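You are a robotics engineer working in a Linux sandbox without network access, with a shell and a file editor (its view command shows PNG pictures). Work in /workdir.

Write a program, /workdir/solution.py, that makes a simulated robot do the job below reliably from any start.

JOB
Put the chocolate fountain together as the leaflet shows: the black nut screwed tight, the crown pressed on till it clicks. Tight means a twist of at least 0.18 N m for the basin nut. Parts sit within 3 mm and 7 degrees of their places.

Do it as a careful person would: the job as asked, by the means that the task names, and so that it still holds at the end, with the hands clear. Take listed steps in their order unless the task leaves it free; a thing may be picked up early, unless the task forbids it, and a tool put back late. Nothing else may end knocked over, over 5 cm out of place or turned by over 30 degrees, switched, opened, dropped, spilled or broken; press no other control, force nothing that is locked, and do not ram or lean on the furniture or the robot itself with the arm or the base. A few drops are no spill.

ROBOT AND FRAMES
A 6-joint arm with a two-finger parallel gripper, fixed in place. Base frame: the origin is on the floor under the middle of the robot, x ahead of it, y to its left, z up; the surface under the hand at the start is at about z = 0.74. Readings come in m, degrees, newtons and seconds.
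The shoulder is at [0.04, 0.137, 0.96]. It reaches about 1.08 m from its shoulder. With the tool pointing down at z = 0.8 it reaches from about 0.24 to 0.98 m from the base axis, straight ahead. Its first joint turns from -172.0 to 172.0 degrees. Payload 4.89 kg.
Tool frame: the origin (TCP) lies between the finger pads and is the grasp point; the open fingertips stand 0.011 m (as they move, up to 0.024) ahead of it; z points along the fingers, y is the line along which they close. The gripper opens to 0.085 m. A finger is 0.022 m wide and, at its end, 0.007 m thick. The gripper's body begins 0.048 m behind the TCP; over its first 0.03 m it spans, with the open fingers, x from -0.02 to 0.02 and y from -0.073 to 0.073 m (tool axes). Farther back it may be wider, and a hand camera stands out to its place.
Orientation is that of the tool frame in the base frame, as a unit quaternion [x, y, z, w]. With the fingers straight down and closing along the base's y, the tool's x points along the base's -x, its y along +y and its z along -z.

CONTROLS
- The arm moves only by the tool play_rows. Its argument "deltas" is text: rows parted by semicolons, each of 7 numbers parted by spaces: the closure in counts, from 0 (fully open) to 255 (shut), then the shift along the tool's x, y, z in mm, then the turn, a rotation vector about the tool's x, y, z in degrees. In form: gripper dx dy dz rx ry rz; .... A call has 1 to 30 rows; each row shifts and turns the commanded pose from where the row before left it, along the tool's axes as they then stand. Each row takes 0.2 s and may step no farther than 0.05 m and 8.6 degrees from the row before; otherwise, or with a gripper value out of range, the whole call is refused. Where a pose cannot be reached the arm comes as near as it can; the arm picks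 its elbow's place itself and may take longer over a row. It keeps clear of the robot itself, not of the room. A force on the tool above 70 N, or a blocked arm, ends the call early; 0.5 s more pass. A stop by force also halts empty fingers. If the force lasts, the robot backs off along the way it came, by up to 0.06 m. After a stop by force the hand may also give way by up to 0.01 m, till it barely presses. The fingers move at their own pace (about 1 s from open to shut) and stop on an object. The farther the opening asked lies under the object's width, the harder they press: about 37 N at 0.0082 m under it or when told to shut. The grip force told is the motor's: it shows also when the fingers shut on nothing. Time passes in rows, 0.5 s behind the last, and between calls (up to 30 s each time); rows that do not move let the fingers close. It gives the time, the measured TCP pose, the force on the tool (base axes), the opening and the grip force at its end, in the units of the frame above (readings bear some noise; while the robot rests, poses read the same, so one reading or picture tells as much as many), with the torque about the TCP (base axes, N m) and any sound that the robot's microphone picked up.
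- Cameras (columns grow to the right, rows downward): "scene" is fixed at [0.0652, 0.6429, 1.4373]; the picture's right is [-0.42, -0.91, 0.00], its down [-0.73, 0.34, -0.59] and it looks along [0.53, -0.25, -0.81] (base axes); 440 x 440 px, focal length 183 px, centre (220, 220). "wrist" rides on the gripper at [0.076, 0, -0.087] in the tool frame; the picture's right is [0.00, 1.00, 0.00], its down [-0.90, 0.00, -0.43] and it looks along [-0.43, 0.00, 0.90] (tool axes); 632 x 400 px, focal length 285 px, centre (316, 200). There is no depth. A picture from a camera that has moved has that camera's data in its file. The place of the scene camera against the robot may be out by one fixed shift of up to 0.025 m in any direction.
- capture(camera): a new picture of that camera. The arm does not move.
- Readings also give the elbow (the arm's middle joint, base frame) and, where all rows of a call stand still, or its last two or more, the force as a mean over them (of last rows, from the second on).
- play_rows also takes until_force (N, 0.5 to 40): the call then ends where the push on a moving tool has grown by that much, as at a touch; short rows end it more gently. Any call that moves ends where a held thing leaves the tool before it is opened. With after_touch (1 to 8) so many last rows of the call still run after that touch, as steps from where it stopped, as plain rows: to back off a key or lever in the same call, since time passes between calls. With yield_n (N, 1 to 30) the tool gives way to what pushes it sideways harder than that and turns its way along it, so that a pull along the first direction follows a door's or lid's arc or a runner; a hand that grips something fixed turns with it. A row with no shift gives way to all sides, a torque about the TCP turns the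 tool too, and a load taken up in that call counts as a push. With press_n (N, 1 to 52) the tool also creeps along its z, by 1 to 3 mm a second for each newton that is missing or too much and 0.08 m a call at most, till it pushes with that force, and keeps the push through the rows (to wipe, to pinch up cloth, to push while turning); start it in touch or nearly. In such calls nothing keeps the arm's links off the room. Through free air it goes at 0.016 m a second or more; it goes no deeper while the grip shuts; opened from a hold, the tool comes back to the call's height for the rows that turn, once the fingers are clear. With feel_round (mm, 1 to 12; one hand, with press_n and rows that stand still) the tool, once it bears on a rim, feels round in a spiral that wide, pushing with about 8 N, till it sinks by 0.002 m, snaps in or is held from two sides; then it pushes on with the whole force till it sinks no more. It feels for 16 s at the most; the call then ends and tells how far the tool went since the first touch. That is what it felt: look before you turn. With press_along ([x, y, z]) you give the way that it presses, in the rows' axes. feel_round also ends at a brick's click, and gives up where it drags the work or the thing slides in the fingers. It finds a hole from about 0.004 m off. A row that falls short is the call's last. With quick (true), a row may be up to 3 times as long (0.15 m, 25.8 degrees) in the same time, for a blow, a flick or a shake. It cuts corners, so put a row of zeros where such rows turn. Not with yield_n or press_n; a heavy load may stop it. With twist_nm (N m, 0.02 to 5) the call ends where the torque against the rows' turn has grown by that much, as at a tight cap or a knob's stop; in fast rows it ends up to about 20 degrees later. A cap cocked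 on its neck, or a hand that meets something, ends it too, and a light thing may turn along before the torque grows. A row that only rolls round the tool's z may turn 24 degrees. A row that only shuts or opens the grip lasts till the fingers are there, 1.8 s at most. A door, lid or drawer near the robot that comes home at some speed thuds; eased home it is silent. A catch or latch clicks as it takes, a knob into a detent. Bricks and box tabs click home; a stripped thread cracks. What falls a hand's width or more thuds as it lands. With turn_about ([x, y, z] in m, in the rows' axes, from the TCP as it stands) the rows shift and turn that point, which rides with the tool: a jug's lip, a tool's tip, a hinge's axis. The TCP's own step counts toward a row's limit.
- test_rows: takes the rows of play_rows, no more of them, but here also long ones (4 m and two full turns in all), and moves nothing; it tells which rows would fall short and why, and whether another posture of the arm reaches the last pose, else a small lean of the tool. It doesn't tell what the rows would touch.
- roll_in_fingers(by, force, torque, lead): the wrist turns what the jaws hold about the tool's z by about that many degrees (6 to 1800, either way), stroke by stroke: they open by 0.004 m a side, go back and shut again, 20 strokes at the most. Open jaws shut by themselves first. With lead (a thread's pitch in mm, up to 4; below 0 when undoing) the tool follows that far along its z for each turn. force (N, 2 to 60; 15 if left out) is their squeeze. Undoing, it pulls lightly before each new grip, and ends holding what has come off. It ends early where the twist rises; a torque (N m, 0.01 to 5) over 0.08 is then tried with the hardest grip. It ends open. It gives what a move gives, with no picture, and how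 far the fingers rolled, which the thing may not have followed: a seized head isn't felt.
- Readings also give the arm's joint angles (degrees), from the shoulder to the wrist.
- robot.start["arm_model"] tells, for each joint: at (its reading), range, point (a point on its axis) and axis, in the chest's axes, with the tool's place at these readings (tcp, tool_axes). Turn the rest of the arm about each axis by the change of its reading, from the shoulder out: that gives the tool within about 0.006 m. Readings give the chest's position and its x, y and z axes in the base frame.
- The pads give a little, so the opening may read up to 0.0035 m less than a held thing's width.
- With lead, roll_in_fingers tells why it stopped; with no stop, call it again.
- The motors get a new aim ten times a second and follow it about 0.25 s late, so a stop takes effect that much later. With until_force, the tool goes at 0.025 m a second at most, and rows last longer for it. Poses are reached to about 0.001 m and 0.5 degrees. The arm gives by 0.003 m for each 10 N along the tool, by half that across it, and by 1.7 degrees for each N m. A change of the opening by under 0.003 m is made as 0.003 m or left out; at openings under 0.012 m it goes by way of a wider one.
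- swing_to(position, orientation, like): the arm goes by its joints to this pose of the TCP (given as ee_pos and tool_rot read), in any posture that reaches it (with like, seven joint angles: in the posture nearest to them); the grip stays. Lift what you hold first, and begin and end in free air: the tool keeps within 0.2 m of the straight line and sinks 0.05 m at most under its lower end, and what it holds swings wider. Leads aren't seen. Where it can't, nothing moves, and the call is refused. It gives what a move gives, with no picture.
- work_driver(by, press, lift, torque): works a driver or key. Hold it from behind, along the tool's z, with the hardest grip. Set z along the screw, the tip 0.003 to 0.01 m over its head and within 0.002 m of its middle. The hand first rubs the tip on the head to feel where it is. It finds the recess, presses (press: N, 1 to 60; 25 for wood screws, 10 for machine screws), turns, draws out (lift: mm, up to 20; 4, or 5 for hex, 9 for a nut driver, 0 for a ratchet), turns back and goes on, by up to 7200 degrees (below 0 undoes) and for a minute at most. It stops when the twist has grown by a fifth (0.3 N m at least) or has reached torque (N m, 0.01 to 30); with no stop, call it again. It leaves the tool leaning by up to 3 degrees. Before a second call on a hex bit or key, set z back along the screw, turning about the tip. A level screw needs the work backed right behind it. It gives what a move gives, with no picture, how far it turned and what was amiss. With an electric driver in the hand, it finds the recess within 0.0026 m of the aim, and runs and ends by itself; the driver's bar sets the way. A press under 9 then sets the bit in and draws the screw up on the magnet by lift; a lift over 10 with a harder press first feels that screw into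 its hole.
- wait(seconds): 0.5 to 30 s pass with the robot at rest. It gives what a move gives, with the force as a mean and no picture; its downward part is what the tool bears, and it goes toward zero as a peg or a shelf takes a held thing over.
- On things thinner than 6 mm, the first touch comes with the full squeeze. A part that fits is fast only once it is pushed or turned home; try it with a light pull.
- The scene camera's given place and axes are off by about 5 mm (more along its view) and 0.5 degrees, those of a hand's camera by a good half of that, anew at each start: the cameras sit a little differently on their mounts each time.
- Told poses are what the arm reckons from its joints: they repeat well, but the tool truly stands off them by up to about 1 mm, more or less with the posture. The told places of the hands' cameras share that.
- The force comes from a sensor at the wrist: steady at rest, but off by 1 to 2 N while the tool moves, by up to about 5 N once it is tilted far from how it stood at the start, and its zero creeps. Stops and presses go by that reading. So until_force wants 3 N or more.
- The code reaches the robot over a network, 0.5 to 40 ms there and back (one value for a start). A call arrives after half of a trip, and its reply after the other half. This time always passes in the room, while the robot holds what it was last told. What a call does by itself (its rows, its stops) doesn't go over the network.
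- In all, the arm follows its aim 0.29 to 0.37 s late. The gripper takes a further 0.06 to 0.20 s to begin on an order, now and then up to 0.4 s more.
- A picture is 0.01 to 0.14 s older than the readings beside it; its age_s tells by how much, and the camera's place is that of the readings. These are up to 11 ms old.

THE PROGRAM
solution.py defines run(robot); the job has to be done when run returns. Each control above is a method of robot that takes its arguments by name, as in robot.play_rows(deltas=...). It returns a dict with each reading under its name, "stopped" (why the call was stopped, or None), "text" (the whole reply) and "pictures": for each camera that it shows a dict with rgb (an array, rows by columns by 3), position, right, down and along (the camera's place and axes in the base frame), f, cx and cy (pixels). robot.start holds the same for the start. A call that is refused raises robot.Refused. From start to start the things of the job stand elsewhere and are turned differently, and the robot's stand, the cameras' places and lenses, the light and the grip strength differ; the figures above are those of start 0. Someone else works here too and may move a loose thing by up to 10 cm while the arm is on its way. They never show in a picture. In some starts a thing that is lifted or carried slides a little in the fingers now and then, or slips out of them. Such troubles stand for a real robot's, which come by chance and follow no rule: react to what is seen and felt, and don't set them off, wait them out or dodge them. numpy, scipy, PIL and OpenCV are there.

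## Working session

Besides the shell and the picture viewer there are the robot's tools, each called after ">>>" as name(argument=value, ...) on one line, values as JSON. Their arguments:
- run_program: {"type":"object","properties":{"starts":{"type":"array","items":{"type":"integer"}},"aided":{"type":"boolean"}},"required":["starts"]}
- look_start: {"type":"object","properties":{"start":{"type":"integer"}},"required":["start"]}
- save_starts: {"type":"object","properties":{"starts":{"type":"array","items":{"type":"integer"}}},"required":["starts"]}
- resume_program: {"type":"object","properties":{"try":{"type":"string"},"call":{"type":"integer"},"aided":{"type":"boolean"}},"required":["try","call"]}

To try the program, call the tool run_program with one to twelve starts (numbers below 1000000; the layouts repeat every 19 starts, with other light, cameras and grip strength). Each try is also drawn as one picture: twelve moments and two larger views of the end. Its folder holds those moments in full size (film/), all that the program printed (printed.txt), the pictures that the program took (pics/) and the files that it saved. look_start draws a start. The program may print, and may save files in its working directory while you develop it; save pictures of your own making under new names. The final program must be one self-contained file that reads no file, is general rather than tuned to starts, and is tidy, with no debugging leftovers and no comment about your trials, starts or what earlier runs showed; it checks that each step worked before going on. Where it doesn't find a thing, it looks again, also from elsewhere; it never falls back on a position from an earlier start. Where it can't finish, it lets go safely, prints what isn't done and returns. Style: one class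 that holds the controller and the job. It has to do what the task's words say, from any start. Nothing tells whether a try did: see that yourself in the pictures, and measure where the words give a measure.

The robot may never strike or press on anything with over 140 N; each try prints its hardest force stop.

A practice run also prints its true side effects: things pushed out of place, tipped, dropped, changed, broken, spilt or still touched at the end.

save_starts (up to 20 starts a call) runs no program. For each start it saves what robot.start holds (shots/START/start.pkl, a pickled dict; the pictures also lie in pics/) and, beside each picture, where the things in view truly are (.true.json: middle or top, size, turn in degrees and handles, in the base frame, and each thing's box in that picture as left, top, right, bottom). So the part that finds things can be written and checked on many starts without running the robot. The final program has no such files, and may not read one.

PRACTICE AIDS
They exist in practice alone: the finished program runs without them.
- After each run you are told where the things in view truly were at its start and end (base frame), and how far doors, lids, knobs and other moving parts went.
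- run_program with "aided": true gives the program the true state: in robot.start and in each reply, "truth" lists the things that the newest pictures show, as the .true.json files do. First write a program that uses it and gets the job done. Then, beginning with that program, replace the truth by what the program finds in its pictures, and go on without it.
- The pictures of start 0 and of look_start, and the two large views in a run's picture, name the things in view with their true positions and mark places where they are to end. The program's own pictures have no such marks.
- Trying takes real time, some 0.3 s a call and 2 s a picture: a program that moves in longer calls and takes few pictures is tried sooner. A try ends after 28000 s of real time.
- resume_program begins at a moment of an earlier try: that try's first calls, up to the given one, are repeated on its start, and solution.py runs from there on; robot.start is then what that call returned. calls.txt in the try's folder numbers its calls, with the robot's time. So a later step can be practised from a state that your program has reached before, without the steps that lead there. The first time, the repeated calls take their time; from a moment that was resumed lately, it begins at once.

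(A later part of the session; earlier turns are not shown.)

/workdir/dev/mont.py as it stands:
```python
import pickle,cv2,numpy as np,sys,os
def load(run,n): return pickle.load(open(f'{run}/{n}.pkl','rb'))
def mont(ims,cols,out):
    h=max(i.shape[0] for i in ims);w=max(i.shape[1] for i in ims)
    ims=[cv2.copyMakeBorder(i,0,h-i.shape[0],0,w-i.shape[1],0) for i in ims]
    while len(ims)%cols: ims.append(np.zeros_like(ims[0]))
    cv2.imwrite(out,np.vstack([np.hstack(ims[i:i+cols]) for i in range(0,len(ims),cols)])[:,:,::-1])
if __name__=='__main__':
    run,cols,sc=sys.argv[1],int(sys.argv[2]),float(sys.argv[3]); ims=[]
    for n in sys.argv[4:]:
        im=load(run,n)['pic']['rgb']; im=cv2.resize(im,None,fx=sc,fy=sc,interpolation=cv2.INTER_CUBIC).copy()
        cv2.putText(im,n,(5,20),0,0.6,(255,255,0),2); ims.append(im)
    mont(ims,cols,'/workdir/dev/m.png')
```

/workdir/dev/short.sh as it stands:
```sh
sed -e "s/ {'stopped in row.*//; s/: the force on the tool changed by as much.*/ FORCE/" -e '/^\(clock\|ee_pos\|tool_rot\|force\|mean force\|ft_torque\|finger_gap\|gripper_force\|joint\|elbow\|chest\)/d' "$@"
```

```bash
cd /workdir; bash dev/short.sh runs/013_start1/log.txt | sed -n '/== tower/,$p' | cut -c1-220; echo ======; bash dev/short.sh runs/013_start13/log.txt | sed -n '/== large/,$p' | cut -c1-220;  bash dev/short.sh runs/013_start5/log.txt | grep -v 'above\|aside\|shut t\|lifted\|clear t' | cut -c1-200
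```

```text
== tower
   TRUE above tower [ 71.7 288.9] tilt 0 [0.74, 0.898]
at grasp -0 t 157.8  F [-0.1, 0.0, -0.3] T [-0.01, -0.01, 0.0] gap 0.052  
shut t 160.3  F [0.2, -0.2, 0.1] T [-0.03, 0.03, -0.01] gap 0.0308  {'mean force': [0.18, -0.19, 0.14]}
   TRUE shut tower [ 71.7 289.9] tilt 0 [0.74, 0.898]
lifted t 162.0 [ 71.8 288.6  40.8] F [0.6, 0.0, -2.2] T [-0.02, 0.09, -0.02] gap 0.0308  
   TRUE aside tower [ 76.7 -20.1] tilt 1 [0.862, 1.02]
   TRUE hover tower [-0.3 -0.1] tilt 1 [0.852, 1.01]
   correction [0.3 0.1 0. ]
entry t 170.6 [-0.5  1.  99.8] F [0.3, 0.5, -1.6] T [-0.09, 0.02, 0.0] gap 0.0308  
touch t 173.2 [ 0.9 -1.1 78.1] F [0.6, -0.1, -0.2] T [-0.03, -0.01, -0.01] gap 0.0308 stopped in row 9 FORCE
   TRUE touch tower [-0.3 -0.1] tilt 1 [0.818, 0.977]
clear t 175.6  F [0.3, 0.3, -0.5] T [-0.05, 0.05, -0.01] gap 0.0452  
   TRUE done tower [-0.3 -1.1] tilt 0 [0.818, 0.976]
== auger
   TRUE above auger [373.7   1.9] tilt 0 [0.746, 0.924]
at grasp 52 t 183.4  F [-0.4, -0.7, 1.4] T [0.04, 0.11, 0.06] gap 0.0332  
shut t 185.9  F [-0.4, -0.8, 1.1] T [0.05, 0.07, 0.07] gap 0.0124  {'mean force': [-0.32, -0.9, 1.22]}
   TRUE shut auger [373.7   2.9] tilt 0 [0.746, 0.924]
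lifted t 188.2 [373.5   1.9  81.3] F [-0.8, -1.0, 0.9] T [0.05, 0.04, 0.1] gap 0.0124  
   TRUE aside auger [ 27.7 107.9] tilt 1 [1.0, 1.178]
   TRUE hover auger [0.7 0.9] tilt 0 [0.991, 1.169]
   correction [-0.7 -0.9  0. ]
entry t 195.8 [ -1.7   1.1 240. ] F [0.3, -1.4, 1.3] T [0.15, 0.19, 0.12] gap 0.0124  
near t 202.1 [  1.4   0.7 104. ] F [0.5, -1.9, 0.7] T [0.11, 0.17, 0.13] gap 0.0124  
touch t 204.9 [ 0.2 -0.1 78.5] F [1.3, -1.8, 1.8] T [0.11, 0.07, 0.12] gap 0.0124 stopped in row 10 FORCE
   TRUE touch auger [-0.3  0.9] tilt 0 [0.819, 0.997]
clear t 208.7  F [0.7, -1.5, 1.1] T [0.16, 0.17, 0.12] gap 0.0276  
   TRUE done auger [-0.3 -0.1] tilt 0 [0.819, 0.997]
== large tier
   TRUE above large tier [ 109.7 -158.1] tilt 0 [0.74, 0.782]
at grasp 52 t 217.6  F [-1.4, -0.4, 1.7] T [-0.02, 0.05, -0.04] gap 0.07  
shut t 220.8  F [-1.3, -0.4, 1.9] T [0.03, 0.09, -0.03] gap 0.0512  {'mean force': [-1.35, -0.48, 1.8]}
   TRUE shut large tier [ 109.7 -158.1] tilt 0 [0.74, 0.782]
lifted t 222.4 [ 109.5 -158.2   39.3] F [-1.5, -0.6, 0.8] T [0.0, 0.03, -0.02] gap 0.0512  
   TRUE aside large tier [ 28.7 106.9] tilt 1 [1.021, 1.065]
   TRUE hover large tier [-0.3  0.9] tilt 0 [1.011, 1.054]
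   correction [ 0.3 -0.9  0. ]
entry t 232.5 [ 0.000e+00 -1.000e-01  2.605e+02] F [0.8, -1.2, 0.8] T [0.16, 0.25, 0.08] gap 0.0512  
near t 238.3 [  1.9  -0.5 134.3] F [0.4, -0.8, 0.7] T [0.11, 0.22, 0.07] gap 0.0512  
touch t 241.3 [ 3.000e-01 -1.000e-01  1.079e+02] F [0.8, -1.3, 2.3] T [0.11, 0.17, 0.11] gap 0.0512 stopped in row 10 FORCE
   TRUE touch large tier [0.7 0.9] tilt 1 [0.847, 0.891]
clear t 245.1  F [0.5, -1.6, 0.4] T [0.12, 0.08, 0.11] gap 0.0644  
   TRUE done large tier [0.7 0.9] tilt 0 [0.847, 0.89]
== medium tier
   TRUE above medium tier [193.7  47.9] tilt 0 [0.74, 0.777]
at grasp 52 t 252.9  F [3.7, -2.2, 0.2] T [0.17, 0.33, -0.33] gap 0.0644  
shut t 256.1  F [3.7, -2.2, 0.4] T [0.2, 0.35, -0.33] gap 0.0452  {'mean force': [3.86, -2.2, 0.32]}
   TRUE shut medium tier [193.7  47.9] tilt 0 [0.74, 0.777]
lifted t 257.8 [194.   48.   40.2] F [3.5, -2.6, -0.2] T [0.24, 0.31, -0.33] gap 0.0452  
   TRUE aside medium tier [ 29.7 107.9] tilt 0 [1.022, 1.06]
   TRUE hover medium tier [0.7 0.9] tilt 0 [1.011, 1.049]
   correction [-0.7 -0.9  0. ]
entry t 265.0 [-2.000e-01 -4.000e-01  2.597e+02] F [0.9, -1.5, 0.7] T [0.15, 0.21, 0.12] gap 0.0452  
near t 269.0 [1.000e-01 2.000e-01 1.751e+02] F [0.9, -1.3, 1.1] T [0.13, 0.28, 0.11] gap 0.0452  
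touch t 272.1 [  0.3   0.2 148.8] F [1.2, -1.4, 2.4] T [0.13, 0.2, 0.11] gap 0.0452 stopped in row 11 FORCE
   TRUE touch medium tier [0.7 0.9] tilt 0 [0.889, 0.926]
clear t 275.5  F [0.6, -1.3, 0.8] T [0.11, 0.14, 0.09] gap 0.0584  
   TRUE done medium tier [0.7 0.9] tilt 0 [0.889, 0.926]
== small tier
MOVED small tier [-0.046 -0.053  0.   ]
   TRUE above small tier [ -8.3 372.9] tilt 0 [0.74, 0.773]
MOVED small tier [-0.008 -0.009  0.   ]
   TRUE above small tier [-16.3 363.9] tilt 0 [0.74, 0.773]
   TRUE above small tier [-16.3 363.9] tilt 0 [0.74, 0.773]
at grasp 20 t 289.4  F [0.3, 0.5, 0.3] T [-0.07, 0.04, -0.02] gap 0.0584  
shut t 292.6  F [0.3, 0.1, 0.5] T [-0.05, 0.06, 0.0] gap 0.038  {'mean force': [0.06, 0.16, 0.54]}
   TRUE shut small tier [-16.3 364.9] tilt 0 [0.74, 0.773]
lifted t 294.1 [-15.7 363.8  39.5] F [-0.4, -0.2, -0.7] T [0.04, -0.07, -0.01] gap 0.038  
   TRUE aside small tier [ 75.7 -20.1] tilt 0 [1.021, 1.054]
   TRUE hover small tier [-0.3  0.9] tilt 0 [1.011, 1.045]
   correction [ 0.3 -0.9  0. ]
entry t 301.7 [-1.000e-01 -2.000e-01  2.594e+02] F [0.6, -0.1, 0.6] T [-0.01, 0.14, 0.0] gap 0.038  
near t 304.4 [ 1.000e-01 -5.000e-01  2.119e+02] F [0.7, -0.6, 0.4] T [0.07, 0.11, 0.02] gap 0.038  
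touch t 307.2 [  0.7   0.2 187.1] F [1.6, -0.4, 1.2] T [0.06, 0.12, 0.01] gap 0.038 stopped in row 10 FORCE
   TRUE touch small tier [0.7 0.9] tilt 0 [0.926, 0.96]
clear t 310.1  F [1.1, -0.4, 0.3] T [0.05, 0.14, -0.03] gap 0.0524  
   TRUE done small tier [0.7 0.9] tilt 0 [0.926, 0.959]
== crown
   TRUE above crown [ 70.7 132.9] tilt 0 [0.74, 0.772]
at grasp 20 t 318.1  F [1.6, -0.8, -0.4] T [0.07, 0.2, -0.07] gap 0.0764  
shut t 321.3  F [1.6, -1.1, 2.5] T [0.07, 0.23, -0.05] gap 0.056  {'mean force': [1.54, -1.02, 2.3]}
   TRUE shut crown [ 71.7 133.9] tilt 0 [0.74, 0.772]
lifted t 322.8 [ 70.9 133.2  39.7] F [1.7, -0.8, -0.6] T [0.09, 0.22, -0.06] gap 0.056  
   TRUE aside crown [ 75.7 -18.1] tilt 0 [1.022, 1.055]
   TRUE hover crown [0.7 0.9] tilt 1 [1.012, 1.044]
   correction [-0.7 -0.9  0. ]
entry t 329.4 [0.000e+00 2.000e-01 2.599e+02] F [0.6, 0.0, -0.2] T [-0.01, 0.05, -0.03] gap 0.056  
touch t 332.7 [  0.6   0.  226.2] F [0.6, 0.5, -1.9] T [-0.11, 0.03, -0.04] gap 0.056 stopped in row 13 FORCE
   TRUE touch crown [0.7 0.9] tilt 0 [0.966, 0.998]
pressed t 335.4 [1.500e+00 1.000e-01 1.972e+02] F [1.6, -0.8, 13.8] T [-0.01, 0.04, -0.04] gap 0.0552  {'mean force': [0.43, 0.23, 13.58]}
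   TRUE pressed crown [0.7 0.9] tilt 0 [0.966, 0.998]
clear t 338.4  F [0.7, 0.3, -0.4] T [-0.05, 0.08, -0.05] gap 0.0704  
   TRUE done crown [0.7 0.9] tilt 0 [0.966, 0.998]
======
== large tier
   TRUE above large tier [ 206.5 -100. ] tilt 0 [0.74, 0.782]
at grasp 52 t 221.8  F [-1.0, 1.5, 0.0] T [-0.1, -0.09, -0.14] gap 0.0699  
shut t 225.2  F [-1.1, 1.9, -0.2] T [-0.06, -0.15, -0.14] gap 0.0498  {'mean force': [-1.1, 1.46, 0.3]}
   TRUE shut large tier [206.5 -99. ] tilt 0 [0.74, 0.782]
lifted t 226.8 [ 206.9 -100.6   39.1] F [-2.7, 1.4, -1.2] T [-0.04, -0.29, -0.23] gap 0.0498  
   TRUE aside large tier [-87.5  67. ] tilt 1 [1.018, 1.063]
   TRUE hover large tier [-0.5  0. ] tilt 1 [1.008, 1.052]
   correction [ 0.5 -0.   0. ]
entry t 237.1 [ -0.3  -0.  260.1] F [-2.1, 1.7, 0.9] T [-0.26, -0.11, -0.23] gap 0.0498  
near t 243.1 [-1.000e-01  1.100e+00  1.348e+02] F [-1.7, 1.6, 0.8] T [-0.28, -0.09, -0.21] gap 0.0498  
touch t 245.7 [  0.3   0.5 111.1] F [-1.2, 2.9, 2.5] T [-0.19, -0.14, -0.23] gap 0.0498 stopped in row 10 FORCE
   TRUE touch large tier [0.5 0. ] tilt 1 [0.847, 0.891]
clear t 249.7  F [-2.0, 2.4, 0.3] T [-0.2, -0.18, -0.28] gap 0.0638  
   TRUE done large tier [0.5 0. ] tilt 1 [0.847, 0.891]
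== medium tier
   TRUE above medium tier [100.5 147. ] tilt 0 [0.74, 0.777]
at grasp -45 t 260.5  F [0.5, 1.1, 1.8] T [-0.11, -0.16, 0.06] gap 0.0638  
shut t 263.9  F [0.5, 0.9, 1.8] T [-0.09, -0.15, 0.04] gap 0.0452  {'mean force': [0.56, 0.95, 2.22]}
   TRUE shut medium tier [100.5 147. ] tilt 0 [0.74, 0.777]
lifted t 265.3 [100.7 147.2  39.5] F [0.1, 0.8, 2.3] T [-0.09, -0.24, 0.0] gap 0.0167 stopped in row 4: the held thing left the tool; the commanded pose is now the measured one
FAILED no free way for the arm t 265.3 [100.7 147.2  39.5] F [0.1, 0.8, 2.3] T [-0.09, -0.24, 0.0] gap 0.0167 stopped in row 4: the held thing left the tool; the commanded pose is now the measured one
   TRUE failed medium tier [100.5 149. ] tilt 0 [0.74, 0.777]
== basin
at grasp -0 t 8.3  F [-0.1, 0.2, 0.0] T [-0.06, -0.01, 0.05] gap 0.0272  
   TRUE shut basin [-244.9    6. ] tilt 10 [0.737, 0.812]
   TRUE hover basin [5.1 3. ] tilt 10 [0.849, 0.925]
   correction [-5.1 -3.   0. ]
entry t 19.6 [ -4.4  -2.7 100.3] F [0.7, 0.2, -1.2] T [-0.2, 0.01, 0.09] gap 0.0056  
touch t 22.2 [-6.2 -4.1 80.2] F [0.3, -0.3, 0.5] T [0.05, 0.06, 0.03] gap 0.0056 stopped in row 10 FORCE
   TRUE touch basin [ 0.1 -2. ] tilt 15 [0.816, 0.907]
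   TRUE done basin [0.1 0. ] tilt 0 [0.815, 0.858]
== nut
at grasp 10 t 34.8  F [0.4, -0.9, 0.5] T [0.13, 0.04, 0.05] gap 0.054  
   TRUE shut nut [304.1 170. ] tilt 0 [0.74, 0.753]
   TRUE hover nut [0.1 0. ] tilt 0 [0.852, 0.865]
   correction [-0.1 -0.   0. ]
entry t 47.9 [  0.2   0.2 100.6] F [0.6, -0.6, 0.0] T [0.1, 0.09, 0.02] gap 0.034  
touch t 49.9 [-0.1 -0.3 84.4] F [0.4, -1.4, 0.6] T [0.08, 0.07, 0.04] gap 0.034 stopped in row 8 FORCE
   TRUE touch nut [0.1 0. ] tilt 0 [0.824, 0.837]
   TRUE done nut [0.1 0. ] tilt 0 [0.824, 0.837]
   TRUE over nut [0.1 0. ] tilt 0 [0.824, 0.837]
rolled t 108.6  F [0.3, -1.0, -0.1] T [0.15, 0.03, 0.01] gap 0.0508  {'mean force': [0.43, -0.9, -0.15], 'fingers rolled': 720.0, 'strokes': 6}
rolled t 147.6  F [0.1, -1.3, -0.3] T [0.19, 0.0, 0.0] gap 0.0504 the twist at the wrist rose to the torque asked for {'mean force': [0.18, -1.15, -0.55], 'fingers rolled': 378.0, 'strokes': 5}
   TRUE tight nut [0. 0.] tilt 0 [0.818, 0.831]
== tower
at grasp -0 t 159.1  F [0.2, -0.7, 0.3] T [0.1, 0.01, 0.01] gap 0.0511  
   TRUE hover tower [1. 0.] tilt 1 [0.851, 1.009]
   correction [-1.  0.  0.]
entry t 171.2 [ 5.000e-01 -1.000e-01  1.001e+02] F [0.0, -0.4, -1.9] T [0.05, 0.0, 0.0] gap 0.0308  
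touch t 173.8 [-0.1  0.9 78.3] F [1.0, -0.6, 0.1] T [0.14, 0.03, 0.0] gap 0.0308 stopped in row 9 FORCE
   TRUE touch tower [0. 0.] tilt 0 [0.818, 0.976]
   TRUE done tower [0. 0.] tilt 0 [0.818, 0.976]
== auger
at grasp -0 t 182.7  F [0.2, -0.6, -0.4] T [0.08, 0.02, 0.02] gap 0.0331  
   TRUE shut auger [209. 123.] tilt 0 [0.746, 0.924]
   TRUE hover auger [0. 0.] tilt 0 [0.991, 1.169]
   correction [0. 0. 0.]
entry t 193.2 [  1.   -0.4 239.4] F [-0.3, -0.9, 0.0] T [0.11, -0.04, 0.01] gap 0.0128  
near t 199.2 [ -0.3   1.8 104.1] F [0.2, -1.0, -0.4] T [-0.01, -0.04, -0.01] gap 0.0128  
touch t 201.9 [ 0.2  0.7 79.3] F [0.2, -0.3, 0.2] T [0.09, -0.08, 0.02] gap 0.0128 stopped in row 10 FORCE
   TRUE touch auger [0. 0.] tilt 1 [0.819, 0.997]
   TRUE done auger [-1.  0.] tilt 0 [0.819, 0.997]
== large tier
at grasp 52 t 213.7  F [2.7, -1.6, 0.7] T [0.1, 0.25, 0.34] gap 0.0704  
   TRUE shut large tier [193. -84.] tilt 0 [0.74, 0.782]
   TRUE hover large tier [0. 1.] tilt 1 [1.01, 1.056]
   correction [ 0. -1.  0.]
entry t 228.3 [  0.4  -0.7 260.2] F [2.2, -2.0, -0.5] T [0.14, 0.18, 0.37] gap 0.05  
near t 234.1 [  0.7  -0.2 134.8] F [2.0, -2.0, -0.1] T [0.12, 0.23, 0.37] gap 0.05  
touch t 236.8 [  0.6  -0.2 108.1] F [2.2, -2.5, 1.5] T [0.1, 0.21, 0.33] gap 0.05 stopped in row 10 FORCE
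   TRUE touch large tier [1. 1.] tilt 1 [0.847, 0.891]
   TRUE done large tier [1. 1.] tilt 1 [0.847, 0.891]
== medium tier
at grasp -10 t 248.0  F [0.0, -0.5, -0.1] T [0.06, 0.0, 0.0] gap 0.0641  
   TRUE shut medium tier [ 90. 152.] tilt 0 [0.74, 0.777]
   TRUE hover medium tier [1. 0.] tilt 0 [1.011, 1.049]
   correction [-1.  0.  0.]
entry t 258.7 [-1.000e-01  3.000e-01  2.597e+02] F [0.2, -0.2, -0.7] T [0.01, 0.05, 0.01] gap 0.0445  
near t 263.0 [-1.000e-01  1.000e-01  1.748e+02] F [0.0, 0.8, -0.6] T [-0.09, -0.01, 0.02] gap 0.0445  
touch t 265.0 [  0.    0.4 161.3] F [-0.2, 0.8, 0.9] T [-0.1, -0.04, 0.02] gap 0.0445 stopped in row 7 FORCE
   TRUE touch medium tier [0. 0.] tilt 0 [0.901, 0.938]
felt t 282.3 [  1.    3.2 160.9] F [-0.7, -0.9, 6.3] T [0.06, -0.1, 0.01] gap 0.0439  {'mean force': [-0.08, 0.05, 6.81], 'the tool went since the first touch': [0.0003, 0.0022, -0.0001]}
the tool went since the first touch: [0.0003, 0.0022, -0.0001]
   TRUE felt medium tier [0. 3.] tilt 0 [0.9, 0.938]
   TRUE done medium tier [0. 0.] tilt 2 [0.887, 0.928]
== small tier
at grasp -20 t 293.3  F [-0.1, -0.9, -0.2] T [0.1, 0.0, 0.0] gap 0.0583  
   TRUE shut small tier [-58. 161.] tilt 0 [0.74, 0.773]
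   TRUE hover small tier [0. 0.] tilt 0 [1.013, 1.047]
   correction [0. 0. 0.]
entry t 304.3 [-1.0e-01  3.0e-01  2.6e+02] F [-0.6, 0.3, -0.4] T [-0.07, -0.05, 0.03] gap 0.038  
near t 307.0 [  0.    0.4 213. ] F [-0.7, -0.1, -0.9] T [-0.03, -0.06, 0.04] gap 0.038  
touch t 309.9 [-6.000e-01  1.000e-01  1.855e+02] F [-0.5, 0.8, 0.1] T [-0.07, -0.05, 0.05] gap 0.038 stopped in row 11 FORCE
   TRUE touch small tier [0. 0.] tilt 0 [0.926, 0.959]
   TRUE done small tier [0. 0.] tilt 0 [0.926, 0.959]
== crown
at grasp -0 t 320.8  F [0.0, -1.3, 0.1] T [0.18, -0.02, 0.0] gap 0.0763  
   TRUE shut crown [-243.  172.] tilt 0 [0.74, 0.772]
   TRUE hover crown [-1. -1.] tilt 0 [1.012, 1.044]
   correction [1. 1. 0.]
entry t 332.3 [  0.8   1.  260.1] F [0.0, -0.9, -0.6] T [0.11, -0.01, 0.01] gap 0.0547  
touch t 335.4 [  1.    0.9 228.3] F [0.4, -0.8, 0.0] T [0.15, 0.08, -0.01] gap 0.0547 stopped in row 13 FORCE
   TRUE touch crown [0. 0.] tilt 0 [0.967, 0.999]
pressed t 338.3 [1.500e+00 1.000e-01 1.903e+02] F [-0.5, -0.2, 6.6] T [-0.06, -0.19, -0.01] gap 0.056  {'mean force': [-0.44, -0.08, 10.85], 'heard': 'snap'}
heard: snap
   TRUE pressed crown [0. 0.] tilt 0 [0.966, 0.998]
   TRUE done crown [1. 0.] tilt 0 [0.966, 0.998]
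```

View /workdir/runs/013_start1/film.png

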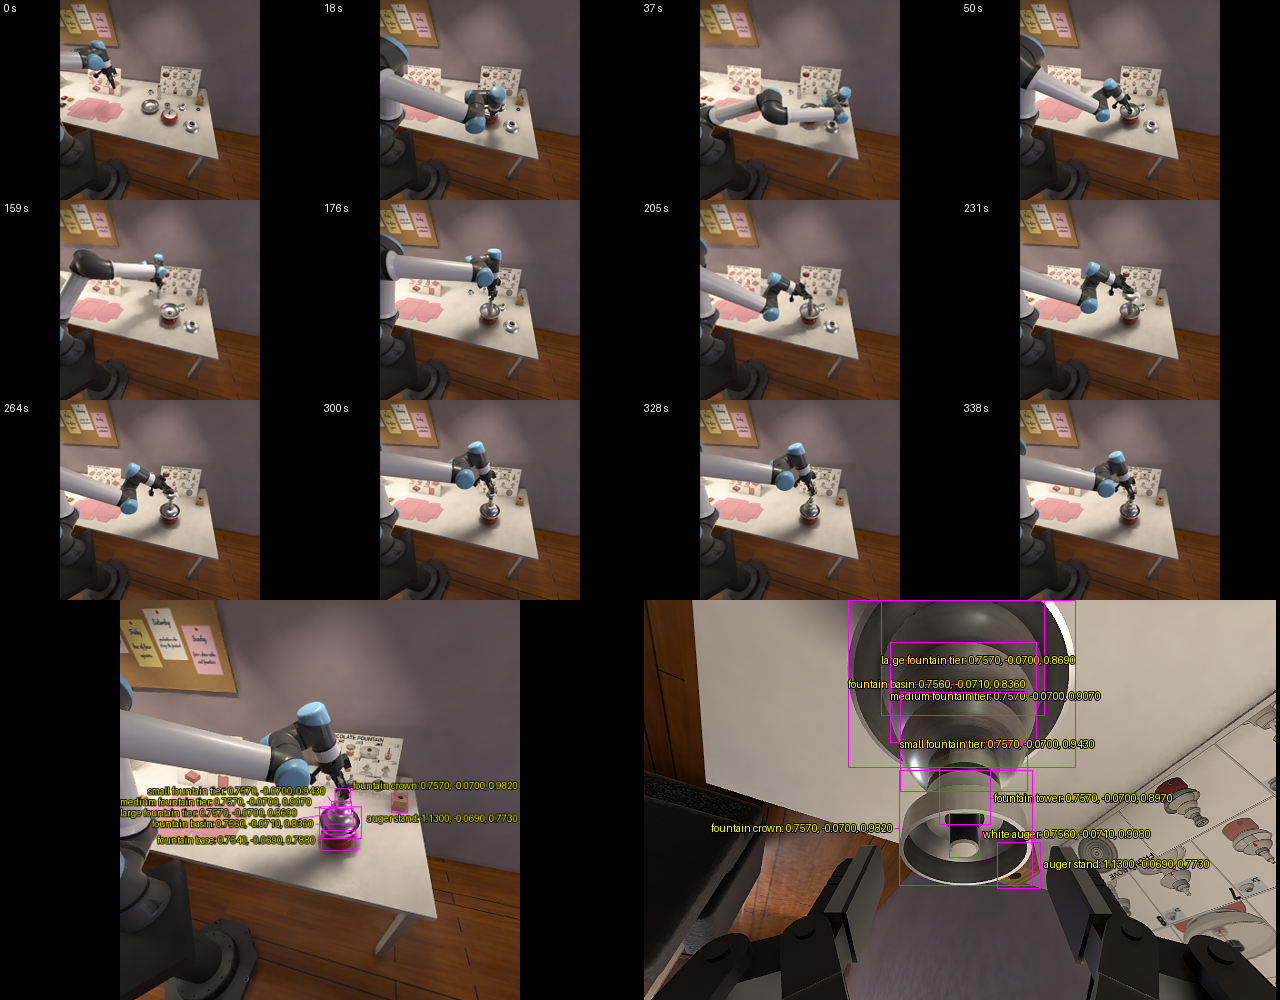

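```bash
cd /workdir; grep -c heard runs/013_start*/log.txt; grep heard runs/013_start*/log.txt | sed 's/stopped in row.*heard/heard/' | cut -c1-200; ls runs/013_start1/*.pkl | xargs -n1 basename | tr '\n' ' '; cd dev; python3 mont.py ../runs/013_start1 5 0.62 $(ls ../runs/013_start1/*.pkl | xargs -n1 basename | sed 's/.pkl//' | grep 'aside\|hover\|done\|above\|touch' | grep -v '^4[01]_small_above' | head -20); cp m.png m2.png;  python3 mont.py ../runs/013_start1 5 0.62 $(ls ../runs/013_start1/*.pkl | xargs -n1 basename | sed 's/.pkl//' | grep 'aside\|hover\|done\|above\|touch' | grep -v '^4[01]_small_above' | tail -20)
```

```text
runs/013_start0/log.txt:0
runs/013_start1/log.txt:1
runs/013_start13/log.txt:0
runs/013_start5/log.txt:2
runs/013_start1/log.txt:touch t 332.7 [  0.6   0.  226.2] F [0.6, 0.5, -1.9] T [-0.11, 0.03, -0.04] gap 0.056 heard': 'snap', 'stopped in row 13': "the force on the tool changed by as much as was aske
runs/013_start5/log.txt:pressed t 338.3 [1.500e+00 1.000e-01 1.903e+02] F [-0.5, -0.2, 6.6] T [-0.06, -0.19, -0.01] gap 0.056  {'mean force': [-0.44, -0.08, 10.85], 'heard': 'snap'}
runs/013_start5/log.txt:heard: snap
01_basin_above.pkl 02_basin_shut.pkl 03_basin_aside.pkl 04_basin_hover.pkl 05_basin_touch.pkl 06_basin_done.pkl 07_nut_above.pkl 08_nut_shut.pkl 09_nut_aside.pkl 10_nut_hover.pkl 11_nut_touch.pkl 12_nut_done.pkl 13_nut_over.pkl 14_nut_tight.pkl 15_tower_above.pkl 16_tower_shut.pkl 17_tower_aside.pkl 18_tower_hover.pkl 19_tower_touch.pkl 20_tower_done.pkl 21_auger_above.pkl 22_auger_shut.pkl 23_auger_aside.pkl 24_auger_hover.pkl 25_auger_touch.pkl 26_auger_done.pkl 27_large_above.pkl 28_large_shut.pkl 29_large_aside.pkl 30_large_hover.pkl 31_large_touch.pkl 32_large_done.pkl 33_medium_above.pkl 34_medium_shut.pkl 35_medium_aside.pkl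 36_medium_hover.pkl 37_medium_touch.pkl 38_medium_done.pkl 39_small_above.pkl 40_small_above.pkl 41_small_above.pkl 42_small_shut.pkl 43_small_aside.pkl 44_small_hover.pkl 45_small_touch.pkl 46_small_done.pkl 47_crown_above.pkl 48_crown_shut.pkl 49_crown_aside.pkl 50_crown_hover.pkl 51_crown_touch.pkl 52_crown_pressed.pkl 53_crown_done.pkl 
```

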